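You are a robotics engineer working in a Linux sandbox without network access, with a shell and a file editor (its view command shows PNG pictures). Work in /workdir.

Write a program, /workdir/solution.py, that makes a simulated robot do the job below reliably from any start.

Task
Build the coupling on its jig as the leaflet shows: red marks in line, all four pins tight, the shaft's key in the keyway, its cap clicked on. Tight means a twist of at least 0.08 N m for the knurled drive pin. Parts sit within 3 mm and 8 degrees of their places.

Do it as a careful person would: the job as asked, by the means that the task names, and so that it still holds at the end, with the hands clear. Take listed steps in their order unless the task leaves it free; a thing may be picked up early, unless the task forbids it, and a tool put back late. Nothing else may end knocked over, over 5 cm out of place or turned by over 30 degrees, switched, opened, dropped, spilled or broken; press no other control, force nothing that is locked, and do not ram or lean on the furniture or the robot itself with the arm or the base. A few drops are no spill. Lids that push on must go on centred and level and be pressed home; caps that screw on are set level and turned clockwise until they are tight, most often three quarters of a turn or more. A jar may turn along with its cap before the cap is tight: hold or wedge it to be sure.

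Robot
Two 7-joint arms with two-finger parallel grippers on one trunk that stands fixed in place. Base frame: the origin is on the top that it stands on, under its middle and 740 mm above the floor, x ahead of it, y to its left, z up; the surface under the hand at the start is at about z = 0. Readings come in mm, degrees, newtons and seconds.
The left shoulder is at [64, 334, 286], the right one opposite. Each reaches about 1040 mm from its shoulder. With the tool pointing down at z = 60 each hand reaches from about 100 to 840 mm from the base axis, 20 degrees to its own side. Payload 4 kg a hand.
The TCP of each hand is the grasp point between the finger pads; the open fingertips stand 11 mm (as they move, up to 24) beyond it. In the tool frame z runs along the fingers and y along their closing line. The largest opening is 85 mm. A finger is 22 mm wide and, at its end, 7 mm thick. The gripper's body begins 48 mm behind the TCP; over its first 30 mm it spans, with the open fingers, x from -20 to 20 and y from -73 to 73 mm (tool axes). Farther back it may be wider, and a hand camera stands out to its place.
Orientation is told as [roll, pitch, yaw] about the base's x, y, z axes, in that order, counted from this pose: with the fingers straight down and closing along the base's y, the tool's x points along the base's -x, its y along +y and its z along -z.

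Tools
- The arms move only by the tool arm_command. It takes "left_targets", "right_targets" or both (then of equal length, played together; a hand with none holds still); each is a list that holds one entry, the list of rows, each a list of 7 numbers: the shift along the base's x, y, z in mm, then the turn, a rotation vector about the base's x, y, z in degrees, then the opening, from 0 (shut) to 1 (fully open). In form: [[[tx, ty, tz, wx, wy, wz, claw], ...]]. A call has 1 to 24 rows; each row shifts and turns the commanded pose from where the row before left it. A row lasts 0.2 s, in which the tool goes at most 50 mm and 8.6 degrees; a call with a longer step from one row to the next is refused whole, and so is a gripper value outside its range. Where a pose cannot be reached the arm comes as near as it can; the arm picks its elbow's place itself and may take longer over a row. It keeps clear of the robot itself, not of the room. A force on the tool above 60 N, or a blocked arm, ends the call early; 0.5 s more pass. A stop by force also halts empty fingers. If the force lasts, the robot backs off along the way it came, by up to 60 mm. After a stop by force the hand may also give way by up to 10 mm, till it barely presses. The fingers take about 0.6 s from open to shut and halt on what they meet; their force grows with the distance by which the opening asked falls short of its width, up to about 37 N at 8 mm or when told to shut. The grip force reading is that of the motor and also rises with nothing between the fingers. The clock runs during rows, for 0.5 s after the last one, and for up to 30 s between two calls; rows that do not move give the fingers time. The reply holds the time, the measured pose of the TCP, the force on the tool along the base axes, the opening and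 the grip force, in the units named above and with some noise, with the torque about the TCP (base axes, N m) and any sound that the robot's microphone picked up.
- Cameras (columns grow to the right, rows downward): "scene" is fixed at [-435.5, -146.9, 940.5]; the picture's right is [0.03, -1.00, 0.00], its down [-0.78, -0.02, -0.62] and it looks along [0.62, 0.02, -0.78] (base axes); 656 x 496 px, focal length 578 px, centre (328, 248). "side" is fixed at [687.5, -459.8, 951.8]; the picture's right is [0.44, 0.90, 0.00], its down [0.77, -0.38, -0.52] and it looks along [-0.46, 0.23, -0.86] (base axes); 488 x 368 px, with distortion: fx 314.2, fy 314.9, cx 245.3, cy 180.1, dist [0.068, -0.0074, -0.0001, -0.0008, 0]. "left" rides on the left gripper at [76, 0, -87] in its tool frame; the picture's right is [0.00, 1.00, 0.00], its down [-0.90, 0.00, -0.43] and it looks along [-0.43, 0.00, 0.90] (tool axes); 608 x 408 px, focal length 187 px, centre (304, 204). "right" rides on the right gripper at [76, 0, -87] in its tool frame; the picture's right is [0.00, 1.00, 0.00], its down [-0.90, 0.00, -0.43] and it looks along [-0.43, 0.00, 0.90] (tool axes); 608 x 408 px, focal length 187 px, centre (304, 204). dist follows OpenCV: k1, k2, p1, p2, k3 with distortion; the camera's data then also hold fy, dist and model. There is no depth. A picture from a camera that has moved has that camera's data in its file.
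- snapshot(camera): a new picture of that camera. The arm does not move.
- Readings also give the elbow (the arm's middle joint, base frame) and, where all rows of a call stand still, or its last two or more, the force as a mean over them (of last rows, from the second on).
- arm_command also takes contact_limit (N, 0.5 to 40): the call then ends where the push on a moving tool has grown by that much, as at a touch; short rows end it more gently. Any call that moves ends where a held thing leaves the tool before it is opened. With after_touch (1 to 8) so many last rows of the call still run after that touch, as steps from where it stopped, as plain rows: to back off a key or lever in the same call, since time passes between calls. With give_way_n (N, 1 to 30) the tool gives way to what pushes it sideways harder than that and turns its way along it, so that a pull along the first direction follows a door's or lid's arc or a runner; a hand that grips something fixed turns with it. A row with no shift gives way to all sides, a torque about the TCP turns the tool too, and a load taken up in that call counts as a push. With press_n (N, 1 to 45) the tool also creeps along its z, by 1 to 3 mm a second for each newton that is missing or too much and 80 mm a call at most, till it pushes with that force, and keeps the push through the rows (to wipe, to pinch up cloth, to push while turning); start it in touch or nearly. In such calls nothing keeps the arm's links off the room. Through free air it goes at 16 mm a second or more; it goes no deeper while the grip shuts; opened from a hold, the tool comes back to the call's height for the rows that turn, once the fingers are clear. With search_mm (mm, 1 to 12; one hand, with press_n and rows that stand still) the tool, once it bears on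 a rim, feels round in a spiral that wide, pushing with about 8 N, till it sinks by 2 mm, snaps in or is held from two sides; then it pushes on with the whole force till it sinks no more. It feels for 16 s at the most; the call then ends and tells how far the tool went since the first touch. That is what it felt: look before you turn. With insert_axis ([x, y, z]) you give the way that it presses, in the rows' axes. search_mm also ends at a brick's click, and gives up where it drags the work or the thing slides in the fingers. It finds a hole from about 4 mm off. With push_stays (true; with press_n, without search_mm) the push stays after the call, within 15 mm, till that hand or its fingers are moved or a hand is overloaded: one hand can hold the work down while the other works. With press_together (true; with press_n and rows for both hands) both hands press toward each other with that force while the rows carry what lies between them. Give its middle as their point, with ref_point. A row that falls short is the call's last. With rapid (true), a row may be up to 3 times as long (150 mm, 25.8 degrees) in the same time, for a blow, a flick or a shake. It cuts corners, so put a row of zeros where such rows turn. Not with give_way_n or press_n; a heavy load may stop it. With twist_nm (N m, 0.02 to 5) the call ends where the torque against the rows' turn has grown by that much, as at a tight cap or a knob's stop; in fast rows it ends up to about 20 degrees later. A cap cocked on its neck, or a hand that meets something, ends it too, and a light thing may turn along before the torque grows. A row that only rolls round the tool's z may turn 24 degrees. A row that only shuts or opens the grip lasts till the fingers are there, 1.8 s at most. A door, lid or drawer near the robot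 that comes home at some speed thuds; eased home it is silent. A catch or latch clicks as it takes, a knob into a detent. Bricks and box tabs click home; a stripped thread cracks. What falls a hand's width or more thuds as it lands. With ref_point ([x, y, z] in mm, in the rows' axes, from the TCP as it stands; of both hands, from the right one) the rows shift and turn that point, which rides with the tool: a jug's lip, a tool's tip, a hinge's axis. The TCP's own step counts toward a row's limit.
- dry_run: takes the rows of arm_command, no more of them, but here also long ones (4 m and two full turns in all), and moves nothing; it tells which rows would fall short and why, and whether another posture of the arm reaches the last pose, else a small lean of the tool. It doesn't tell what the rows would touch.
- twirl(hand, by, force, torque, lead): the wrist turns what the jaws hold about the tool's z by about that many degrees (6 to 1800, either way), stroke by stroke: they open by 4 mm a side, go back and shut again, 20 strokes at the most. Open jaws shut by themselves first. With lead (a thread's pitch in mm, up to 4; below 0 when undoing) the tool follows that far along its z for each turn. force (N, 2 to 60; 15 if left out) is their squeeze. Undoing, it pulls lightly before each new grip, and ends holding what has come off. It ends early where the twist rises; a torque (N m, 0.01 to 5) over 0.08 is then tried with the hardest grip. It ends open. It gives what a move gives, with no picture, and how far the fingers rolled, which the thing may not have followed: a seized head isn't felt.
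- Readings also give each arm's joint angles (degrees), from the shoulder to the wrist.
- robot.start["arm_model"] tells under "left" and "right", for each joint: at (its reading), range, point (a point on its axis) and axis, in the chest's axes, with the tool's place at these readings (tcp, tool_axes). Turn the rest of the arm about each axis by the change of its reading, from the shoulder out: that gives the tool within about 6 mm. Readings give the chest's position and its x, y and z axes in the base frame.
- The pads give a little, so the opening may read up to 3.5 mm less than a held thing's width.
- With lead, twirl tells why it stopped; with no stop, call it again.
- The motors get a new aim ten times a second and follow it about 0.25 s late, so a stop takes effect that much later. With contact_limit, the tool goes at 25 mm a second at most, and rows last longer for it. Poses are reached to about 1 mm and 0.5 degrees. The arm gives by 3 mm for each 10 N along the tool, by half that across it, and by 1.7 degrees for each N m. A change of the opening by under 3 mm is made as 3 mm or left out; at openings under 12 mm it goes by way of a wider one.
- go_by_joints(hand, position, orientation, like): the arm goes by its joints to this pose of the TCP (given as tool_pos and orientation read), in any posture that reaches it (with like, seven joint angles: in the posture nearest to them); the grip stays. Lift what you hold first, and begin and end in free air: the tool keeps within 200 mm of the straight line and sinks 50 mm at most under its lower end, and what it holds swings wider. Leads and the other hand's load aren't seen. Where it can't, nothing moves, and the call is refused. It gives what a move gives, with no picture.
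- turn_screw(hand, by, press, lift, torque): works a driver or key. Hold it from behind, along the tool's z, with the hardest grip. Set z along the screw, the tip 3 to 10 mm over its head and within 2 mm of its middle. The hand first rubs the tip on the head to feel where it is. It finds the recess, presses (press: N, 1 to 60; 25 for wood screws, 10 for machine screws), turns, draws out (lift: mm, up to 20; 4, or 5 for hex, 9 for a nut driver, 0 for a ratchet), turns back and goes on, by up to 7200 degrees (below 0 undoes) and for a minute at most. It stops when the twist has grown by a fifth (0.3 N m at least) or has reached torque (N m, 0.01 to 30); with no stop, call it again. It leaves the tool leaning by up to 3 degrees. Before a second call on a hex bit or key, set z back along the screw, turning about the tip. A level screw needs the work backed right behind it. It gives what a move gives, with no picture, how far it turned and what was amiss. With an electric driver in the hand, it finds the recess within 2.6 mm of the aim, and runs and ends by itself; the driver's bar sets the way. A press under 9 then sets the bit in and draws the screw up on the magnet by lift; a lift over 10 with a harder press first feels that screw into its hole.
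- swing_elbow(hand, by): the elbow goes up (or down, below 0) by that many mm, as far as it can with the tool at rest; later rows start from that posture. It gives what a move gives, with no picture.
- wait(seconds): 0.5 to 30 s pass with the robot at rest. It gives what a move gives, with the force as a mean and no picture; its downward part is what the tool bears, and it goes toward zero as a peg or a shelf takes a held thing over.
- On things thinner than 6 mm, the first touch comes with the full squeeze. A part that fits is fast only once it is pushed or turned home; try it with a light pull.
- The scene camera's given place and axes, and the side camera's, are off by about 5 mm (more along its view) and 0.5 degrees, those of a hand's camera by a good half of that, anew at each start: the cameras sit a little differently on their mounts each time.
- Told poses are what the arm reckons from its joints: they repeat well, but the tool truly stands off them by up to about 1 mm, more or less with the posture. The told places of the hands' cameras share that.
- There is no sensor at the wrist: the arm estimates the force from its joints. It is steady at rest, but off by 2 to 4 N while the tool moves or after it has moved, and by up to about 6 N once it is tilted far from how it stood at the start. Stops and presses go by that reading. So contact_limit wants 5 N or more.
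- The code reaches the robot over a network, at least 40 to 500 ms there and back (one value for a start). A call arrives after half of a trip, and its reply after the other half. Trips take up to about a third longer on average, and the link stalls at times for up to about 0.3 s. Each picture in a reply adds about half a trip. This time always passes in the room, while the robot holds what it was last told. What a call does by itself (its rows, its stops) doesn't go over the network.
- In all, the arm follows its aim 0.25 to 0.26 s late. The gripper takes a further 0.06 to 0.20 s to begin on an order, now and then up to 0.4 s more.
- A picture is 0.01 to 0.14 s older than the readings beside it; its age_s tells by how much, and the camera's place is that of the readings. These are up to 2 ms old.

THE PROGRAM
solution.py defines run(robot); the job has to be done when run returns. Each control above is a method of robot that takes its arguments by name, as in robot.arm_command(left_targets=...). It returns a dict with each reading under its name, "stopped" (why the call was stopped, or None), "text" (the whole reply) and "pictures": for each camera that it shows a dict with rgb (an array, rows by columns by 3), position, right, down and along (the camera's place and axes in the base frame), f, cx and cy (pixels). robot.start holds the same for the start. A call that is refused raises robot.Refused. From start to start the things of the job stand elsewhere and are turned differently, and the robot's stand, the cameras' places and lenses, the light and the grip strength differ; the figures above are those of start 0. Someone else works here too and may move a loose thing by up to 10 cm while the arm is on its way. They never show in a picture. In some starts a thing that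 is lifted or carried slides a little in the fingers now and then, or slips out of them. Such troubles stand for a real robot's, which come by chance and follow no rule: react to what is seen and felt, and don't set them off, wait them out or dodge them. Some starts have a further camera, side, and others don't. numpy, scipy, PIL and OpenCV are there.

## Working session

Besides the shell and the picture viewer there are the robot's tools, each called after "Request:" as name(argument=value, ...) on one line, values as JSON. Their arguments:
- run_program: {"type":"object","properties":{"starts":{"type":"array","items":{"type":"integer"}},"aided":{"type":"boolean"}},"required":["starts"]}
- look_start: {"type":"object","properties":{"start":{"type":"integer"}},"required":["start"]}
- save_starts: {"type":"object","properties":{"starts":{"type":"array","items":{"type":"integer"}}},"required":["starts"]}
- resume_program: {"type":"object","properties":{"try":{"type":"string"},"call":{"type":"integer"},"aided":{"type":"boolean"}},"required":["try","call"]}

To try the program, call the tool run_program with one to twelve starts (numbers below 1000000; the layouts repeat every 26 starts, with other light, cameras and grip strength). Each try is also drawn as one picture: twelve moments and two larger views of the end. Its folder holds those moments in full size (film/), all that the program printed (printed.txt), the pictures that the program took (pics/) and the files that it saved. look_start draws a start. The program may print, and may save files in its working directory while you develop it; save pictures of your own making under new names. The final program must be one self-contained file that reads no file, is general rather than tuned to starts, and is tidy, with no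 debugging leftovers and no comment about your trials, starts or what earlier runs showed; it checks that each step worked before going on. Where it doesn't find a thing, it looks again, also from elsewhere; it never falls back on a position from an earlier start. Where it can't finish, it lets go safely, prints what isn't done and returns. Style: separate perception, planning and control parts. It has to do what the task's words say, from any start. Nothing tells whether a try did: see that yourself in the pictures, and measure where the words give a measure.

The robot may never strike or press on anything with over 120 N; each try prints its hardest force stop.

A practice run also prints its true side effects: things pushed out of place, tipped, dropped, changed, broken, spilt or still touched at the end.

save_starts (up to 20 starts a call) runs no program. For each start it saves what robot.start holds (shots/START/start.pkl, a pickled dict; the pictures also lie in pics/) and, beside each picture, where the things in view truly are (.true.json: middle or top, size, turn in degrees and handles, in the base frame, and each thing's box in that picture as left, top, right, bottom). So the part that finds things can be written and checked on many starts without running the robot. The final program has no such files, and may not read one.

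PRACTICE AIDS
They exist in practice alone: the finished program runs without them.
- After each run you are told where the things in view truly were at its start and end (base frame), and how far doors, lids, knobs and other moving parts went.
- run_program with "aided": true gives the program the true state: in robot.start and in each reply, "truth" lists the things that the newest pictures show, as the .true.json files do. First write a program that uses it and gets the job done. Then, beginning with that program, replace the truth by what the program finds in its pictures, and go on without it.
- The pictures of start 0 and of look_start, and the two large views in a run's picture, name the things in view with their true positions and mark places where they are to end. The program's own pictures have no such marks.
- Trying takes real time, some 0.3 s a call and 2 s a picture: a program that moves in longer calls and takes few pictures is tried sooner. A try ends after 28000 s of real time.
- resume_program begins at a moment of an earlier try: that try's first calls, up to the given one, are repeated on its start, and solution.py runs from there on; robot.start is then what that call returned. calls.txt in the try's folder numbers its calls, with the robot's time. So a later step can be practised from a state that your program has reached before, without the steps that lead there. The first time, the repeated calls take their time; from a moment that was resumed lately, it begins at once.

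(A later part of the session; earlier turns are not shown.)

```bash
cd /workdir && cat src/00_doc.py src/10_geometry.py src/20_things.py src/37_strays.py
```

```text
"""Builds the pin and bush coupling on its jig, following the leaflet.

The cameras find the jig and the loose parts. One arm at a time then looks at a part closely, picks it up, carries it
low over the bench and feels it into its seat. A part that has moved, slipped or fallen over is searched for, set
right on the bench and fitted afresh.
"""
from contextlib import suppress
from dataclasses import dataclass, field

import cv2
import numpy as np
from scipy.ndimage import map_coordinates
from scipy.optimize import least_squares
from scipy.sparse.csgraph import dijkstra
from scipy.spatial.transform import Rotation

# ======================================================================================
# Geometry helpers (mm and degrees; a pose is a 4 x 4 matrix)
# ======================================================================================

UP = np.array([0.0, 0.0, 1.0])
TOOL_DOWN = np.diag([-1.0, 1.0, -1.0])
SIDES = ("left", "right")


def other_side(side):
    return SIDES[side == SIDES[0]]


def unit(v):
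    v = np.asarray(v, float)
    return v / np.maximum(np.linalg.norm(v, axis=-1, keepdims=True), 1e-9)


def wrap(angle):
    return (angle + 180.0) % 360.0 - 180.0


def direction(azimuth):
    a = np.radians(azimuth)
    return np.stack([np.cos(a), np.sin(a), np.zeros_like(a)], -1)


def azimuth_of(v):
    return np.degrees(np.arctan2(v[..., 1], v[..., 0]))


def spin(axis, angle):
    """Rotation matrices about the coordinate axis with that index."""
    a = np.radians(np.asarray(angle, float))
    i, j = (axis + 1) % 3, (axis + 2) % 3
    m = np.zeros(a.shape + (3, 3))
    m[..., axis, axis] = 1.0
    m[..., i, i] = m[..., j, j] = np.cos(a)
    m[..., j, i] = np.sin(a)
    m[..., i, j] = -np.sin(a)
    return m


def make_pose(position=(0, 0, 0), axes=np.eye(3)):
    position = np.asarray(position, float)
    pose = np.zeros(np.broadcast_shapes(position.shape[:-1], axes.shape[:-2]) + (4, 4))
    pose[..., :3, :3], pose[..., :3, 3], pose[..., 3, 3] = axes, position, 1.0
    return pose


def upright(position, yaw=0.0):
    return make_pose(position, spin(2, yaw))


def tool_pose(position, heading, lean=0.0):
    """Jaws level, the hand camera toward the heading, the fingers leaning that way too."""
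    return make_pose(position, spin(2, np.asarray(heading) + 180.0) @ spin(1, lean) @ TOOL_DOWN)


def shifted(pose, shift):
    return make_pose(pose[..., :3, 3] + shift, pose[..., :3, :3])


def backed_off(pose, distance):
    return shifted(pose, -distance * pose[..., :3, 2])


def apply(pose, points):
    """Points (n x 3) in the frame of each pose, told in the frame that the poses are in."""
    return np.asarray(points, float) @ np.swapaxes(pose[..., :3, :3], -1, -2) + pose[..., None, :3, 3]


def turn_between(start, end):
    return Rotation.from_matrix(end[:3, :3] @ start[:3, :3].T).as_rotvec(degrees=True)


def circle(radius, z=0.0, count=24, centre=(0.0, 0.0)):
    return radius * direction(np.arange(count) * 360.0 / count) + [centre[0], centre[1], z]


def grid(*axes):
    return np.stack(np.meshgrid(*axes, indexing="ij"), -1).reshape(-1, len(axes)).astype(float)


# ======================================================================================
# The work station and the parts
# ======================================================================================

# The jig's frame: origin on the bench under the fixed flange, x toward its red mark.
JIG_TOP = 62.3
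FLANGE_RADIUS = 60.0
FLANGE_PLATE = 12.0
HUB_RADIUS = 20.5
HOLES = 44.0 * direction(np.array([45.0, 135.0, 225.0, 315.0]))
JIG_PLATE = (0.0, 0.0, 124.0, 156.0, 10.0)  # middle x and y, then the size along x, y and z
RACKS = ((55.0, 210.0, 36.0, 176.0, 26.0), (55.0, -200.0, 46.0, 120.0, 14.0))
LEAFLET = (420.0, 193.0, 265.0)  # its frame has x toward the reader

STOCK_DEPTH, STOCK_HEIGHT = 240.0, 135.0  # the strip along the back wall, where boxes stand


@dataclass(frozen=True)
class Kind:
    """A turned part. Its frame has z along its axis from the end that goes in first, x toward its key or mark."""
    name: str
    count: int
    profile: tuple  # cylinders as (radius, from z, to z)
    colours: tuple  # one for each cylinder
    mouths: tuple = ()  # the rims of its holes as (radius, z, x, y)
    looks: tuple = ()  # its profile as pictures show it, where polished metal mirrors the bench
    bevel: float = 0.0  # how much smaller its rims look
    chamfer: float = 0.0  # how far from its ends they lie
    grip_depth: float = 0.0  # how far the fingertips reach over it when it is taken from above
    keyed: bool = False
    reversible: bool = False

    @property
    def length(self):
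        return self.profile[-1][2]

    @property
    def radius(self):
        return max(radius for radius, _, _ in self.profile)

    def radius_at(self, z):
        return max(radius for radius, z0, z1 in self.profile if z0 <= np.clip(z, 0.0, self.length) <= z1)


def bolt_circle(radius, z):
    return tuple((radius, z, x, y) for x, y, _ in HOLES)


JIG = Kind("jig", 1, ((FLANGE_RADIUS, JIG_TOP - 0.5, JIG_TOP),), ("pale",), (*bolt_circle(11.6, JIG_TOP), (10.4, JIG_TOP, 0, 0)))
BUSH = Kind("bush", 4, ((11.0, 0.0, 24.0),), ("orange",), ((5.35, 0.0, 0, 0), (5.35, 24.0, 0, 0)),
            bevel=0.2, chamfer=0.6, grip_depth=10.0, reversible=True)
SPIGOT = Kind("spigot", 1, ((10.0, 0.0, 34.0),), ("pale",), bevel=0.2, chamfer=0.8, grip_depth=15.0, reversible=True)
SPACER = Kind("spacer", 1, ((21.0, 0.0, 10.0),), ("orange",), ((10.5, 0.0, 0, 0), (10.5, 10.0, 0, 0)),
              bevel=0.4, grip_depth=8.0, reversible=True)
FLANGE = Kind("flange", 1, ((FLANGE_RADIUS, 0.0, FLANGE_PLATE), (HUB_RADIUS, FLANGE_PLATE, 30.0)), ("pale", "pale"),
              (*bolt_circle(6.3, FLANGE_PLATE), (10.1, 30.0, 0, 0)), grip_depth=15.0, keyed=True)
PIN = Kind("pin", 4, ((5.0, 0.0, 24.0), (6.0, 24.0, 36.0), (8.5, 36.0, 60.0)), ("pale", "pale", "dark"),
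           looks=((4.2, 1.0, 23.5), (5.5, 23.5, 35.5), (8.5, 35.5, 59.5)), bevel=0.3, grip_depth=14.0)
SHAFT = Kind("shaft", 1, ((10.0, 0.0, 76.0),), ("pale",), bevel=0.2, chamfer=0.8, grip_depth=26.0, keyed=True)
CAP = Kind("cap", 1, ((12.5, 0.0, 18.0),), ("red",), ((10.0, 0.0, 0, 0),), chamfer=1.2, grip_depth=14.0)
KINDS = (FLANGE, SPACER, CAP, BUSH, PIN, SHAFT, SPIGOT)


@dataclass(eq=False)
class Part:
    kind: Kind
    pose: np.ndarray
    fitted: bool = False
    turned: float = 0.0  # how far it has been screwed in

    @property
    def middle(self):
        return self.point(self.kind.length / 2)

    @property
    def tilt(self):
        return np.degrees(np.arccos(np.clip(self.pose[2, 2], -1.0, 1.0)))

    @property
    def lying(self):
        return 40.0 < self.tilt < 140.0

    @property
    def at_rest(self):
        """Whether it stands or lies the way that such parts are laid out."""
        return abs(self.tilt - 90.0) < 4.0 if self.kind is PIN else self.tilt < 6.0

    def point(self, along):
        return self.pose[:3, 3] + along * self.pose[:3, 2]

    def reversed(self):
        """The same body with its ends changed round."""
        return Part(self.kind, self.pose @ make_pose(self.kind.length * UP, spin(0, 180.0)))


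@dataclass
class Station:
    """What is known of the bench."""
    jig: np.ndarray = None
    leaflet: np.ndarray = None
    wall: float = None
    parts: list = field(default_factory=list)
    lost: list = field(default_factory=list)  # parts to look for, as they were last seen
    surveyed: bool = False  # whether the loose parts are where they are listed

    def loose(self, kind=None):
        return [part for part in self.parts if not part.fitted and kind in (None, part.kind)]

    def fitted(self, kind=None):
        return [part for part in self.parts if part.fitted and kind in (None, part.kind)]

    def free_places(self, kind):
        """The places on the jig, in its frame, that still wait for a part of this kind."""
        taken = [apply(np.linalg.inv(self.jig), [part.middle])[0] for part in self.fitted(kind)]
        return [place for place in (HOLES if kind.count > 1 else np.zeros((1, 3)))
                if all(np.linalg.norm((place - other)[:2]) > 15.0 for other in taken)]

    def coupling_top(self):
        return max([JIG_TOP] + [part.point(part.kind.length)[2] for part in self.fitted()])


def lying_pose(kind, middle, heading, rise=0.0):
    """A part on its side whose axis points to the heading, rising by that angle; its x points up."""
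    axes = spin(2, np.asarray(heading) + 180.0) @ spin(1, rise - 90.0)
    return make_pose(middle - kind.length / 2 * axes[..., 2], axes)


def resting_pose(kind, middle, yaw):
    """The usual pose of a loose part on the bench: a pin lies, the others stand."""
    return lying_pose(PIN, (*middle[:2], PIN.radius), yaw) if kind is PIN else upright((*middle[:2], 0.0), yaw)


@dataclass(frozen=True)
class Seat:
    """Where a part is to go."""
    pose: np.ndarray
    entry: float = 0.0  # how far above that pose it meets the mouth of its hole
    short: float = 0.0  # how far above that pose the hand lets go of it
    freedom: float = 180.0  # how far it may be turned either way about the vertical
    on_bench: bool = False


# For each kind: the height of its foot over the fixed flange's top, then the seat's entry and short.
SEATS = {BUSH: (-16.0, 16.0, 4.0), SPIGOT: (-16.0, 16.0, 0.0), SPACER: (0.0, 18.0, 0.0), FLANGE: (10.0, 8.0, 0.0),
         PIN: (-12.3, 34.3, 5.0), SHAFT: (18.0, 22.0, 0.0), CAP: (78.7, 15.3, 1.2)}


def seat_on(jig, kind, place=(0.0, 0.0, 0.0)):
    height, entry, short = SEATS[kind]
    return Seat(jig @ upright(place + (JIG_TOP + height) * UP), entry, short, 0.0 if kind.keyed else 180.0)


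def seated_pose(jig, kind, place):
    """Where a part comes to rest once it is let go; a pin stands on its thread until it is turned."""
    seat = seat_on(jig, kind, place)
    return shifted(seat.pose, seat.short * (kind is PIN) * UP)


class ColourVolume:
    """For each point of a box, how well all the views that see it agree on a colour there."""

    STEP = 2.0

    def __init__(self, views, colours, solids, centre, half_size):
        self.half_counts = np.ceil(np.asarray(half_size) / (3 * self.STEP)).astype(int) * 3 + 1
        self.corner, shape = centre - self.STEP * self.half_counts, tuple(2 * self.half_counts + 1)
        first = self.corner + self.STEP * np.moveaxis(np.indices((3, *shape[1:])), 0, -1)
        slabs = [self._slab(views, colours, solids, first + (self.STEP * k, 0, 0)) for k in range(0, shape[0], 3)]
        self.values = dict(zip(colours, np.concatenate(slabs, 1)))

    @staticmethod
    def _slab(views, colours, solids, cells):
        points, coarse = cells.reshape(3, -1, 3), cells[1, 1::3, 1::3]
        doubt, seen = np.zeros((len(colours), *points.shape[:2])), 0.0
        for view in views:
            lines = sight_lines(coarse.reshape(-1, 3), view.pose[:3, 3])[:, 14::2]
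            free = np.reshape(least_gap(solids, lines, np.zeros(lines.shape[1]), 1.0) > 0, coarse.shape[:2])
            free = np.kron(free, np.ones((3, 3))).ravel() * view.shows(points)
            pixels, seen = view.project(points), seen + free
            doubt += [free * (1.0 - sample(view.colour(colour), pixels)) ** 2 for colour in colours]
        trust = (1.0 - 0.6 ** (seen + 1)) * np.all([solid.gap(points) > -2.0 for solid in solids], axis=0)
        return np.float32(trust * np.exp(-2.0 * doubt)).reshape(-1, *cells.shape[:3])

    def at(self, colour, points):
        return map_coordinates(self.values[colour], np.moveaxis(points - self.corner, -1, 0) / self.STEP, order=1)

    def best_shift(self, probes, reach):
        """Where, within reach of the box's middle, weighted points fit best: as (score, place)."""
        low = self.half_counts - np.int32(np.asarray(reach) / self.STEP)
        size = 2 * (self.half_counts - low) + 1
        total = np.zeros(size, np.float32)
        for colour, points, weight in probes:
            for i, j, k in low + np.round(points / self.STEP).astype(int):
                total += weight * self.values[colour][i:i + size[0], j:j + size[1], k:k + size[2]]
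        return total.max(), self.corner + self.STEP * (low + np.unravel_index(total.argmax(), size))


def colour_probes(kind):
    """Points about a part's middle as (colour, points, weight): those in it count for, those round it against."""
    probes = []
    for (radius, z0, z1), colour in zip(kind.looks or kind.profile, kind.colours):
        heights = np.linspace(z0 + 1.5, z1 - 1.5, int((z1 - z0) / 12) + 2)
        count = 8 if radius < 15.0 else 14
        inside = np.vstack([circle(max(radius - 2.0, 0.6 * radius), z, count) for z in heights])
        outside = np.vstack([circle(radius + 3.5, z, count) for z in heights]
                            + [circle(0.7 * radius, z, count) for z in (z0 - 3.5, z1 + 3.5) if not 0 < z < kind.length])
        share = (z1 - z0) / kind.length
        probes += [(colour, points - kind.length / 2 * UP, sign * share / len(points)) for points, sign in ((inside, 1), (outside, -1))]
    return probes


def fit_stray(views, kind, place, reach, solids):
    """A part that may lie any way within reach (x, y, z) of a place. Gives how sure that is, and the part."""
    probes, random = colour_probes(kind), np.random.default_rng(0)
    volume = ColourVolume(views, set(kind.colours), solids, place, np.add(reach, np.hypot(kind.radius, kind.length / 2) + 6.0))
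    guesses = []
    for rise in range(90, -1 if kind.reversible or kind is FLANGE else -91, -15):
        for heading in np.linspace(0, 360, max(1, round(24 * np.cos(np.radians(rise)))), endpoint=False):
            axes = lying_pose(kind, place, heading, rise)[:3, :3]
            score, middle = volume.best_shift([(c, points @ axes.T, w) for c, points, w in probes], reach)
            guesses.append((score, make_pose(middle, axes)))
    distinct = []
    for _, frame in sorted(guesses, key=lambda guess: -guess[0]):
        if all(frame[:3, 2] @ f[:3, 2] < 0.9 or np.linalg.norm(frame[:3, 3] - f[:3, 3]) > 10.0 for f in distinct):
            distinct.append(frame)

    def colour_score(frames):
        return sum(w * volume.at(c, apply(frames, points)).sum(-1) for c, points, w in probes)

    rated = []
    for frame in distinct[:8]:
        for size in (1.0, 0.6, 0.3):
            frames = frame @ offset_pose(size * random.normal(0, 1, (300, 6)) * [1.5, 1.5, 1.5, 5.0, 5.0, 0.0])
            frame = frames[np.argmax(colour_score(frames))]
        part = Part(kind, frame @ upright(-kind.length / 2 * UP))
        for guess in [part] if kind.reversible or len(kind.profile) > 1 else [part, part.reversed()]:
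            share = polish_stray(views, guess, solids)
            rated.append((share * np.sqrt(max(colour_score(guess.pose @ upright(kind.length / 2 * UP)), 0.01)), guess))
    return max(rated, key=lambda pair: pair[0])


def fit_on_metal(views, kind, place, solids):
    """A part that stands or lies about a place on a surface of its own colour, so that only its edges tell it."""
    poses = [upright(place + shift) for shift in grid([-28, 28], [-28, 28], [0])]
    poses += [lying_pose(kind, place + kind.radius * UP, heading) for heading in np.arange(0.0, 180.0, 12.0)]
    parts = [Part(kind, fit_edges(views, kind, pose, solids, 30.0)[1]) for pose in poses]
    return max(((0.45 * polish_stray(views, part, solids), part) for part in parts), key=lambda pair: pair[0])


def fit_standing(views, kind, place, solids):
    """A polished part that stands about a place; its sides mirror the bench, so only its top and its edges tell it."""
    top = TopView(views, place, 70.0, 1.5)
    score, middle, _ = top.peak(*top.match(part_pattern(kind)))
    part = Part(kind, resting_pose(kind, middle, 0.0))
    return score * refine_part(views, part, solids) * (not buried(part, solids)), part


def buried(part, solids):
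    """Whether a part would take up room that something else has."""
    return (least_gap(solids, part_spheres(part.kind, part.pose)[:, None, :3], np.zeros(1)) < 0.0).mean() >= 0.4


def polish_stray(views, part, solids):
    """Sets a part's whole pose by its edges; gives the share of them that the views bear out, or 0 if it cannot be there."""
    kind = part.kind
    if kind is FLANGE:
        turn_to_mark(views, part)
    frame = part.pose @ upright(kind.length / 2 * UP)
    share, part.pose = polish(views, kind, part.pose, solids, frame, list(range(6 if kind is FLANGE else 5)), (2.5, 2.0, 1.25))
    if kind.reversible and part.tilt > 90.0:
        part.pose = part.reversed().pose
    return 0.0 if buried(part, solids) else share


def settle_stray(views, part, solids):
    """Sets a part that nearly stands or lies on the open bench exactly so."""
    kind, axis = part.kind, part.pose[:3, 2]
    if min(part.tilt, 180.0 - part.tilt) < 12.0 and abs(part.middle[2] - kind.length / 2) < 4.0:
        axis, height = np.sign(axis[2]) * UP, kind.length / 2
    elif abs(part.tilt - 90.0) < 12.0 and abs(part.middle[2] - kind.radius) < 4.0:
        axis, height = unit(axis * (1, 1, 0)), kind.radius
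    else:
        return
    across = unit(np.cross(axis, part.pose[:3, 0]))
    part.pose = make_pose(part.middle * (1, 1, 0) + height * UP - kind.length / 2 * axis,
                          np.column_stack([np.cross(across, axis), across, axis]))
    refine_part(views, part, solids)


def shows_colours(view, part):
    """Whether a view has the part's colours where it is taken to be."""
    shares = [sample(view.colour(colour), view.project(apply(part.pose, [circle(0.4 * radius, z, 6) for z in np.linspace(z0, z1, 7)[1:-1]])))
              for (radius, z0, z1), colour in zip(part.kind.profile, part.kind.colours)]
    return np.mean(shares) > 0.6


def shows_in_seat(views, part, solids):
    """Whether the views show a part in that pose on the jig, as far as it stands out."""
    share, _ = fit_edges(views, part.kind, part.pose, solids, 1.0)
    return share > 0.45


def hide_listed(view, station):
    """Blanks the jig and the listed parts out of a view, and gives it."""
    walls = [(*direction(azimuth), FLANGE_RADIUS) for azimuth in np.arange(0.0, 360.0, 30.0)]
    view.hide_block(Block(station.jig, [*walls, (0, 0, 1, JIG_TOP), (0, 0, -1, -JIG_PLATE[4])], 1.0))
    for part in station.parts:
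        view.hide_spheres(part_spheres(part.kind, part.pose))
    return view


def unexplained_spots(views, station, kind, near, half_size):
    """Places on the bench where the views show a patch of this kind's colours, the likeliest first."""
    top = TopView(views, near, half_size, 3.0)
    size = np.sqrt(kind.radius * max(kind.radius, kind.length / 2)) / 3.0
    score = np.zeros(top.cells.shape[:2], np.float32)
    for colour in set(kind.colours):
        free = open_bench(station, top.cells, (JIG_PLATE, *RACKS) if colour == "dark" else (), 4.0)
        for height in (12.0, max(30.0, kind.length * (kind is not PIN))):
            shown = top.layer(height, colour) * free
            patch = cv2.GaussianBlur(shown, (0, 0), 0.5 * size) - 2.0 * cv2.GaussianBlur(shown, (0, 0), 3.0 * size)
            score = np.maximum(score, patch)
    score *= 0.6 + 0.4 * np.exp(-np.linalg.norm((top.cells - near)[..., :2], axis=-1) / 150.0)
    spots = []
    while score.max() > 0.1 and len(spots) < 3:
        spots.append(top.cells[np.unravel_index(score.argmax(), score.shape)])
        score[np.linalg.norm(top.cells - spots[-1], axis=-1) < kind.radius + kind.length / 2 + 10.0] = 0.0
    return spots
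```

```bash
cd /workdir && cat src/30_vision.py src/35_edges.py src/36_parts.py
```

```text
# ======================================================================================
# Perception
# ======================================================================================

def ramp(values, zero, one):
    return np.clip((values - zero) / (one - zero), 0.0, 1.0)


def sample(image, pixels):
    pixels = np.asarray(pixels, np.float32)
    return cv2.remap(image, pixels[..., 0], pixels[..., 1], cv2.INTER_LINEAR, borderMode=cv2.BORDER_CONSTANT)


class View:
    """One picture with its camera, what the robot and the leaflet hide of it, and its colours by class."""

    FAR = 5000.0

    def __init__(self, name, picture, robot_spheres):
        self.name = name
        self.told = make_pose(picture["position"], unit([picture[k] for k in ("right", "down", "along")]).T)
        self.pose = self.told
        self.lens = np.array([[picture["f"], 0, picture["cx"] - 0.5],
                              [0, picture.get("fy", picture["f"]), picture["cy"] - 0.5], [0, 0, 1]])
        rgb = np.ascontiguousarray(picture["rgb"][..., :3])
        if "dist" in picture:
            rgb = cv2.undistort(rgb, self.lens, np.array(picture["dist"], float))
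        self.rgb = cv2.GaussianBlur(rgb.astype(np.float32), (0, 0), 0.6)
        self.size = rgb.shape[1::-1]
        self.open_range = np.full(rgb.shape[:2], self.FAR, np.float32)  # how far each pixel sees before something hides it
        self.hide_spheres(robot_spheres)
        self.classes = {name: np.uint8(255.0 * share + 0.5) for name, share in self._classify().items()}

    @property
    def visible(self):
        return self.open_range >= self.FAR

    def colour(self, name):
        """How far each pixel belongs to a colour class, from 0 to 1."""
        return self.classes[name] / np.float32(255.0)

    def project(self, points, pose=None):
        pose = self.pose if pose is None else pose
        local = (points - pose[:3, 3]) @ pose[:3, :3] @ self.lens.T
        return local[..., :2] / np.maximum(local[..., 2:], 1.0)

    def rays(self, stride):
        columns, rows = np.meshgrid(*[np.arange(0, n, stride) + (stride - 1) / 2 for n in self.size])
        pixels = np.stack([columns, rows, np.ones_like(rows)], -1)
        return unit(pixels @ np.linalg.inv(self.lens).T @ self.pose[:3, :3].T).astype(np.float32)

    def hide_spheres(self, spheres):
        toward = spheres[:, :3] - self.pose[:3, 3]
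        distance = np.linalg.norm(toward, axis=1)
        radius = spheres[:, 3] + 2.0 + 0.008 * distance
        outside = distance > radius + 20.0
        edge = np.sqrt(1.0 - (radius[outside] / distance[outside]) ** 2)
        hidden = self.rays(4) @ unit(toward[outside]).T.astype(np.float32) > edge
        self._hide(np.where(hidden, np.float32(distance - radius)[outside], np.float32(self.FAR)).min(-1, initial=self.FAR))

    def hide_block(self, block):
        slopes = self.rays(4) @ block.normals.T
        ranges = (block.offsets - block.normals @ self.pose[:3, 3]) / np.where(np.abs(slopes) < 1e-6, 1e-6, slopes)
        enter, leave = np.where(slopes < 0, ranges, 0.0).max(-1), np.where(slopes < 0, self.FAR, ranges).min(-1)
        self._hide(np.where(enter < leave, enter, self.FAR))

    def _hide(self, ranges):
        ranges = cv2.resize(np.float32(ranges), self.size, interpolation=cv2.INTER_NEAREST)
        self.open_range = np.minimum(self.open_range, cv2.erode(ranges, np.ones((3, 3))))

    def shows(self, points):
        """Whether points (n x 3 or m x n x 3) are in the picture with nothing known to hide them."""
        pixels = np.round(self.project(points))
        ranges = sample(self.open_range, pixels.reshape(-1, *pixels.shape[-2:])).reshape(pixels.shape[:-1])
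        return ranges > np.linalg.norm(points - self.pose[:3, 3], axis=-1)

    def _classify(self):
        """Soft colour classes, taken relative to the blue bench so that the light drops out."""
        log = np.log(self.rgb + 6.0)
        blue, light = log[..., 2] - log[..., 0], log.mean(-1)
        likely = (light > np.log(60.0)) & (log[..., 2] - log[..., 1] > 0.06) & self.visible
        if likely.sum() < 500:
            likely = np.ones_like(likely)
        level = np.percentile(blue[likely], 80)
        for _ in range(3):
            level = np.median(blue[likely & (np.abs(blue - level) < 0.07)])
        log = log - np.median(log[likely & (np.abs(blue - level) < 0.07)], axis=0)
        warm, red, light = log[..., 0] - log[..., 2], log[..., 0] - log[..., 1], log.mean(-1)
        bench = ramp(warm, 0.21, 0.11) * ramp(red, -0.22, -0.12) * ramp(light, -1.15, -0.85) * ramp(light, 0.6, 0.4)
        plain = (1.0 - bench) * ramp(warm, 0.85, 0.6)
        pure_red = ramp(red - 0.62 * warm, -0.03, 0.1)
        return {"bench": bench,
                "shade": ramp(light, 0.0, -1.0),
                "dark": plain * ramp(light, 0.0, -0.35),
                "pale": plain * ramp(light, -0.5, -0.15),
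                "orange": ramp(warm, 0.6, 1.0) * (1.0 - pure_red),
                "red": ramp(red, 0.4, 0.7) * pure_red}


class TopView:
    """Several pictures fused into maps of a part of the bench, one for each height and colour."""

    def __init__(self, views, centre, half_size, step):
        self.views, self.step = views, step
        self.count = (2 * np.asarray(half_size, float) / step * np.ones(2)).astype(int) + 1
        self.corner = np.asarray(centre[:2], float) - (self.count - 1) / 2 * step
        self.cells = np.dstack([*np.meshgrid(*[c + step * np.arange(n) for c, n in zip(self.corner, self.count)]),
                                np.zeros(self.count[::-1])])
        self.weights = [view.visible * cv2.resize(np.maximum(-view.rays(8)[..., 2], 0.0) ** 4, view.size)
                        for view in views]
        self.layers = {}

    def layer(self, height, colour):
        """How much each cell shows that colour ("not ..." turns it round); 0 where nothing sees it."""
        if (height, colour) not in self.layers:
            total, seen = 0.0, 1e-4
            for view, weight in zip(self.views, self.weights):
                shade = view.colour(colour.removeprefix("not "))
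                shade = 1.0 - shade if colour.startswith("not ") else shade
                plane = np.array([[self.step, 0, 0], [0, self.step, 0], [*self.corner, height] - view.pose[:3, 3]])
                both = cv2.warpPerspective(np.dstack([shade * weight, weight]).astype(np.float32),
                                           view.lens @ view.pose[:3, :3].T @ plane.T, tuple(self.count),
                                           flags=cv2.INTER_LINEAR | cv2.WARP_INVERSE_MAP)
                sharpness = (view.lens[0, 0] / max(view.pose[2, 3] - height, 60.0)) ** 2
                total, seen = total + sharpness * both[..., 0], seen + sharpness * both[..., 1]
            self.layers[height, colour] = (total / seen).astype(np.float32)
        return self.layers[height, colour]

    def match(self, pattern, yaws=(0.0,)):
        """Best score and yaw in each cell for a pattern: groups of (points, colour, weight)."""
        pad = int(max(np.linalg.norm(points[:, :2], axis=1).max() for points, _, _ in pattern) / self.step) + 2
        padded = {(z, colour): np.pad(self.layer(z, colour), pad)
                  for points, colour, _ in pattern for z in set(points[:, 2])}
        columns, rows = self.count
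        best, best_yaw = np.zeros((rows, columns), np.float32), np.zeros((rows, columns))
        for yaw in yaws:
            score = np.ones((rows, columns), np.float32)
            for points, colour, weight in pattern:
                offsets = np.round((points @ spin(2, yaw).T)[:, :2] / self.step).astype(int) + pad
                share = sum(padded[z, colour][j:j + rows, i:i + columns] for (i, j), z in zip(offsets, points[:, 2]))
                score *= (share / len(points)) ** weight
            best_yaw[score > best] = yaw
            best = np.maximum(best, score)
        return best, best_yaw

    def peak(self, score, yaw):
        """The best cell of a match, as (score, place, yaw)."""
        smooth = cv2.GaussianBlur(score, (0, 0), 1.0)
        index = np.unravel_index(np.argmax((smooth + score) * (score > 0)), score.shape)
        return float(score[index]), self.cells[index].copy(), float(yaw[index])


def search(views, pattern, centre, half_size, steps):
    """Coarse to fine search for one turnable thing; steps are (mm, degrees). Gives score and pose."""
    yaw, spread = 0.0, 180.0
    for step, yaw_step in steps:
        top = TopView(views, centre, half_size, step)
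        score, centre, yaw = top.peak(*top.match(pattern, yaw + np.arange(-spread, spread, yaw_step)))
        half_size, spread = 3 * step + max(np.abs(p[:, :2]).max() for p, _, _ in pattern), 1.5 * yaw_step
    return score, upright(centre, yaw)


def box_top(box, inset):
    x, y, length, width, height = box
    return grid(x + np.array([-1, 1]) * (length / 2 - inset), y + np.linspace(-1, 1, 6) * (width / 2 - inset), [height])


def box_surroundings(box, distance):
    x, y, length, width, _ = box
    ends = grid([x], y + np.array([-1, 1]) * (width / 2 + distance), [0])
    return np.vstack([ends, grid(x + np.array([-1, 1]) * (length / 2 + distance),
                                 y + np.linspace(-0.5, 0.5, 4) * width, [0])])


def find_jig(views):
    """The fixed flange on its dark plate between the two racks."""
    pattern = [(np.vstack([circle(53, JIG_TOP, 16), circle(23, JIG_TOP, 6)]), "pale", 1.0),
               (circle(72, JIG_TOP, 16), "not pale", 1.0),
               (box_top(JIG_PLATE, 8), "not bench", 0.5),
               (np.vstack([box_top(rack, 8) for rack in RACKS]), "dark", 1.0),
               (np.vstack([box_surroundings(box, 14) for box in (JIG_PLATE, *RACKS)]), "bench", 1.0)]
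    return search(views, pattern, (300, 0), (650, 800), [(8, 4), (2, 1)])


def leaflet_face(across, rise):
    _, depth, height = LEAFLET
    points = grid([0], across, rise)
    points[:, 0] = depth / 2 - points[:, 2] * depth / height
    return points


def find_leaflet(views, jig):
    """The white card that leans back from the jig."""
    half, depth = LEAFLET[0] / 2, LEAFLET[1]
    across = np.linspace(8 - half, half - 8, 9)
    pattern = [(leaflet_face(across, [8]), "pale", 1.0),
               (leaflet_face([8 - half, half - 8], [8, 40, 80, 130]), "pale", 1.0),
               (leaflet_face(across, [130, 250]), "pale", 0.5),
               (grid([depth / 2 + 10], across, [0]), "bench", 1.0),
               (leaflet_face([-10 - half, half + 10], [0, 8, 40]), "bench", 1.0)]
    return search(views, pattern, apply(jig, [(-280, 0, 0)])[0], 560, [(6, 3), (2, 1)])


def find_back_wall(views, jig):
    """How far behind the jig the bench ends."""
    top = TopView(views, apply(jig, [(-300, 0, 0)])[0], 800, 6)
    behind = -(top.cells - jig[:3, 3]) @ jig[:3, 0]
    beside = np.abs((top.cells - jig[:3, 3]) @ jig[:3, 1])
    cells = behind[(top.layer(0.0, "bench") > 0.4) & (beside < 600) & (behind > 0)]
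    counts, edges = np.histogram(cells, np.arange(0, 900, 12))
    return float(edges[np.argmax(counts < 8)])



def outline(kind, eye):
    """Points and tangents, in the thing's frame, of the rims and silhouettes that an eye sees of it."""
    points, tangents, profile = [], [], kind.looks or kind.profile
    rims = [(r - kind.bevel, z, 0, 0) for r, z0, z1 in profile for z in (z0 + kind.chamfer, z1 - kind.chamfer)]
    for radius, z, x, y in rims + list(kind.mouths):
        count = int(np.clip(3 * radius, 20, 110))
        points.append(circle(radius, z, count, (x, y)))
        tangents.append(np.cross(UP, circle(1.0, 0.0, count)))
    distance = np.hypot(*eye[:2])
    for radius, z0, z1 in profile:
        if distance > radius + 1.0:
            feet = (radius - kind.bevel / 2) * direction(azimuth_of(eye) + np.degrees(np.arccos(radius / distance)) * np.array([-1, 1]))
            seen_length = (z1 - z0) * distance / np.hypot(distance, eye[2] - (z0 + z1) / 2)
            heights = np.linspace(z0, z1, int(min(seen_length / 2.0, 9.0)) + 2)[1:-1]
            points.append((feet[:, None] + heights[:, None] * UP).reshape(-1, 3))
            tangents.append(np.broadcast_to(UP, points[-1].shape))
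    points, tangents = np.vstack(points), np.vstack(tangents)
    rays = sight_lines(points, eye)
    seen = np.ones(len(points), bool)
    for radius, z0, z1 in profile:
        within = np.hypot(rays[..., 0], rays[..., 1]) < radius - kind.bevel - 0.1
        seen &= ~(within & (np.abs(rays[..., 2] - (z0 + z1) / 2) < (z1 - z0) / 2 - kind.chamfer - 0.05)).any(-1)
    return points[seen], tangents[seen]


def sight_lines(points, eye):
    return points[:, None] + np.geomspace(0.4, 110.0, 30)[:, None] * unit(eye - points)[:, None]


class Edges:
    """The edges that a thing should show in one view, and where the picture has them."""

    def __init__(self, view, kind, pose, solids):
        self.view = view
        eye = view.pose[:3, 3]
        points, tangents = outline(kind, apply(np.linalg.inv(pose), [eye])[0])
        places = apply(pose, points)
        seen = view.shows(places)
        for solid in solids:
            seen &= (solid.gap(sight_lines(places, eye)[:, 16:]) > 0).all(-1)
        self.points = points[seen]
        along = view.project(apply(pose, self.points + 0.1 * tangents[seen])) - self.pixels(pose)
        self.normals = unit(along)[:, ::-1] * [1, -1]
        self.found, self.weights = self.pixels(pose), np.zeros(len(self.points))

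    def pixels(self, pose, camera=None):
        return self.view.project(apply(pose, self.points), camera)

    def _contrast(self, pixels):
        ahead, behind = (cv2.remap(self.view.rgb, *np.moveaxis(np.float32(pixels + half * self.normals), -1, 0),
                                   cv2.INTER_CUBIC) for half in (0.5, -0.5))
        return np.linalg.norm(ahead - behind, axis=-1)

    def strength(self, poses):
        """For each pose, how much contrast the picture has across the edges."""
        return np.tanh(self._contrast(self.pixels(poses)) / 30.0).sum(-1)

    def measure(self, pose, reach):
        """Finds the strongest edge within so many pixels of each point."""
        offsets = np.arange(-reach, reach + 0.01, 0.125)
        pixels = self.pixels(pose) + offsets[:, None, None] * self.normals
        contrast = self._contrast(pixels)
        best = contrast.argmax(0)
        self.found = pixels[best, np.arange(len(best))]
        self.weights = np.clip(contrast.max(0) / 30.0, 0.0, 1.0) * (best > 0) * (best < len(offsets) - 1)

    def misses(self, pose, camera=None):
        return ((self.pixels(pose, camera) - self.found) * self.normals).sum(-1) * self.weights


def slid(pose, moves, frame):
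    """The pose shifted and turned by each move (x, y, yaw) in the xy plane of a frame."""
    moves = np.asarray(moves, float)
    return frame @ upright(moves * [1, 1, 0], moves[..., 2]) @ np.linalg.inv(frame) @ pose


def offset_pose(numbers):
    """The pose for a shift (mm) and a rotation vector (degrees)."""
    return make_pose(numbers[..., :3], Rotation.from_rotvec(numbers[..., 3:6], degrees=True).as_matrix())


def edges_in(views, kind, pose, solids):
    return [edges for edges in (Edges(view, kind, pose, solids) for view in views) if len(edges.points) > 10]


def polish(views, kind, pose, solids, frame, freedoms, reaches=(2.0, 1.5, 1.25), stiffness=0.01):
    """Moves a thing by some of a frame's six freedoms until its edges lie on the nearest ones in the pictures.

    Gives the share of them that do, and the pose."""
    def moved(numbers):
        return frame @ offset_pose(numbers @ np.eye(6)[freedoms]) @ np.linalg.inv(frame) @ pose

    for reach in reaches:
        edges = edges_in(views, kind, pose, solids)
        if not edges:
            return 0.0, pose
        for e in edges:
            e.measure(pose, reach)
        pose = moved(least_squares(lambda n: np.concatenate([e.misses(moved(n)) for e in edges] + [stiffness * n]),
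                                   np.zeros(len(freedoms)), loss="cauchy", f_scale=0.4, ftol=1e-4).x)
    return np.concatenate([(np.abs(e.misses(pose)) < 0.5) & (e.weights > 0.3) for e in edges]).mean(), pose


def fit_edges(views, kind, pose, solids, spread=4.0, turn=0.0, frame=None):
    """Searches a plane, the level one unless a frame is given, for the place where a thing's edges show."""
    frame = upright(Part(kind, pose).middle) if frame is None else frame
    edges = edges_in(views, kind, pose, solids)
    if not edges:
        return 0.0, pose
    shifts = np.linspace(-spread, spread, 2 * int(spread) + 1)
    poses = slid(pose, grid(shifts, shifts, np.linspace(-turn, turn, 2 * int(turn / 2.5) + 1)), frame)
    pose = poses[np.argmax(sum(e.strength(poses) for e in edges))]
    return polish(views, kind, pose, solids, frame, [0, 1, 5] if turn else [0, 1])


CAMERA_DOUBT = np.array([0.02, 0.02, 0.02, 0.4, 0.4, 0.4])  # pixels of misfit for each mm and degree


def calibrate_camera(views, jig):
    """How a hand camera sits off its told place, from views of the jig. Gives that, the jig and the misfit."""
    pivot = upright(jig[:3, 3])
    poses = [fit_edges([view], JIG, jig, [], 18.0, 3.0)[1] for view in views]
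    numbers = np.zeros(9)
    for reach in (1.5, 2.0, 1.5):
        edges = [Edges(view, JIG, pose, []) for view, pose in zip(views, poses)]
        edges = [(e, pose) for e, pose in zip(edges, poses) if len(e.points) > 10]
        for e, pose in edges:
            e.measure(pose, reach)

        def misses(n):
            return np.concatenate([e.misses(slid(jig, n[6:], pivot), e.view.told @ offset_pose(n)) for e, _ in edges]
                                  + [np.tile(n[:6] * CAMERA_DOUBT, 100)])

        for scale in (3.0, 0.4):
            numbers = least_squares(misses, numbers, loss="cauchy", f_scale=scale).x
        poses = [slid(jig, numbers[6:], pivot)] * len(views)
        for view in views:
            view.pose = view.told @ offset_pose(numbers)
    matched = (np.abs(misses(numbers)[:-600]) < 0.6) & (np.concatenate([e.weights for e, _ in edges]) > 0.3)
    return offset_pose(numbers), poses[0], matched.mean()


def part_pattern(kind):
    """What a loose part looks like from above, about its middle; x points to its mark or along a pin to its head."""
    top = kind.length
    if kind is PIN:
        return [(grid([10, 15, 20, 26], [-4.5, 0, 4.5], [10]), "dark", 1.0),
                (grid([-26, -21, -16, -11], [0], [12]), "pale", 1.0),
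                (np.vstack([grid([10, 18, 26], [-15, 15], [5]), grid([37], [-4, 4], [5])]), "bench", 1.0),
                (np.vstack([grid([-24, -16, -8], [-11, 11], [9]), [(-38, 0, 9)]]), "not pale", 1.0)]
    around = (circle(kind.radius + 9, 4, 16), "bench", 0.5)
    if kind is FLANGE:
        return [(np.vstack([circle(55, 12, 20), circle(31, 12, 10)]), "pale", 1.0), (circle(68, 6, 20), "bench", 1.0),
                (grid([36, 42, 48, 54], [0], [12]), "red", 0.3)]
    colour, radii = kind.colours[0], {BUSH: [8.5], SPACER: [14, 18], CAP: [4, 9]}.get(kind, [2, 7])
    return [(np.vstack([circle(r, top, 12) for r in radii]), colour, 1.5),
            (circle(kind.radius + 5, top, 16), "not " + colour, 1.5), around]


def open_bench(station, points, boxes, margin):
    """Whether points lie clear of the jig's flange, of these boxes and of the stock at the wall."""
    x, y, _ = np.moveaxis((points - station.jig[:3, 3]) @ station.jig[:3, :3], -1, 0)
    free = (np.hypot(x, y) > FLANGE_RADIUS) & (x > STOCK_DEPTH - 80 - station.wall)
    for box_x, box_y, length, width, _ in boxes:
        free &= (np.abs(x - box_x) > length / 2 + margin) | (np.abs(y - box_y) > width / 2 + margin)
    return free


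def in_the_open(station, part):
    """Whether nothing but the bench is under a part."""
    axis = np.array([part.point(z) for z in np.linspace(0.0, part.kind.length, 5)])
    return open_bench(station, axis, (JIG_PLATE, *RACKS), 0.0).all()


def find_parts(views, station, centre, half_size, step, kinds, least):
    """The loose parts that the views show in a part of the bench, as (score, part), the surest first."""
    top = TopView(views, centre, half_size, step)
    free, found = open_bench(station, top.cells, RACKS, 0.0), []
    for kind in kinds:
        score, yaw = top.match(part_pattern(kind), np.arange(0, 360, 7.5) if kind in (PIN, FLANGE) else [0.0])
        score *= free
        for _ in range(kind.count + 3):
            value, place, turn = top.peak(score, yaw)
            if value > least:
                found.append((value, Part(kind, resting_pose(kind, place, turn))))
            score[np.linalg.norm(top.cells - place, axis=-1) < 1.5 * kind.radius + 4] = 0
    kept = []
    for value, part in sorted(found, key=lambda pair: -pair[0]):
        if not any(overlap(part, other) for _, other in kept):
            kept.append((value, part))
    return kept


def overlap(part, other):
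    a, b = (np.array([p.point(z)[:2] for z in np.linspace(6, p.kind.length - 6, 6)]) for p in (part, other))
    return np.linalg.norm(a[:, None] - b, axis=-1).min() < 0.7 * (part.kind.radius + other.kind.radius)


def best_views(views, point, count):
    """The views that show a point largest."""
    def size(view):
        toward = point - view.pose[:3, 3]
        return view.shows(point + circle(8.0, 0.0, 6)).all() * view.lens[0, 0] * -toward[2] / (toward @ toward)

    return [view for view in sorted(views, key=size, reverse=True)[:count] if size(view) > 0]


def refine_part(views, part, solids):
    """Sets a loose part's place and turn on the level by its edges; gives the share of them that the views bear out."""
    turn = 5.0 if part.kind is FLANGE or part.lying else 0.0
    share, part.pose = fit_edges(views, part.kind, part.pose, solids, 4.0, turn)
    return share


def turn_to_mark(views, flange):
    """Turns the flange's pose to its red mark; gives how plainly that shows."""
    turns = flange.pose @ upright((0, 0, 0), np.arange(0.0, 360.0, 1.0))
    marks = apply(turns, grid([36, 42, 48, 54], [-1.5, 1.5], [FLANGE_PLATE]))
    red = sum(sample(view.colour("red"), view.project(marks)).mean(-1) for view in views) / len(views)
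    flange.pose = turns[np.argmax(red)]
    return red.max()


def key_at_foot(views, shaft, solids):
    """Which way the shaft's black key points, if it is at the foot. Gives how plainly it shows, and the pose turned to it."""
    heights = np.arange(5.0, 24.0, 3.0)
    key = np.vstack([grid([12.2], [-1.5, 0.0, 1.5], heights), grid([10.8], [-1.8, 1.8], heights)])
    beside = np.array([10.3 * direction(a) + z * UP for a in (-42.0, -32.0, 32.0, 42.0) for z in heights])
    turns = np.arange(0.0, 360.0, 1.0)
    poses = shaft @ upright((0, 0, 0), turns)
    middles = apply(poses, [(12.0, 0.0, 14.0)])[:, 0]
    total, weight = np.zeros(len(turns)), np.zeros(len(turns))
    for view in views:
        eye = view.pose[:3, 3]
        toward = apply(np.linalg.inv(poses), [eye])[:, 0] - 14.0 * UP
        facing = ramp(unit(toward[:, :2])[:, 0], 0.35, 0.7) * ramp(np.hypot(*unit(toward[0])[:2]), 0.15, 0.4)
        facing *= view.shows(middles) * (least_gap(solids, sight_lines(middles, eye)[:, 16:], np.zeros(14)) > 0)
        inside, outside = (sample(view.colour("shade"), view.project(apply(poses, p))).mean(-1) for p in (key, beside))
        total, weight = total + facing * (inside - outside), weight + facing
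    score = total / (weight + 0.15)
    best = np.argmax(score)
    near = np.arange(best - 20, best + 21)
    crest = np.maximum(score[near % 360] - 0.6 * score[best], 0.0) + 1e-9
    return score[best], shaft @ upright((0, 0, 0), np.average(near, weights=crest))


def turn_to_key(views, shaft, solids):
    """Turns the shaft's pose to its key, at whichever end that is; tells whether the views show it."""
    plainness, pose = max((key_at_foot(views, end.pose, solids) for end in (shaft, shaft.reversed())), key=lambda pair: pair[0])
    if plainness > 0.35:
        shaft.pose = pose
    return plainness > 0.35


def list_parts(views, station):
    """The likeliest loose parts on the whole bench, as many of each kind as the coupling takes."""
    rated = []
    for score, part in find_parts(views, station, station.jig[:3, 3], 680, 2.0, KINDS, 0.25):
        share = refine_part(best_views(views, part.middle, 3), part, [])
        if share > 0.25 and score * share > 0.1:
            rated.append((score * share, part))
    rated.sort(key=lambda pair: -pair[0])
    return [part for kind in KINDS for part in [p for _, p in rated if p.kind is kind][:kind.count]]
```

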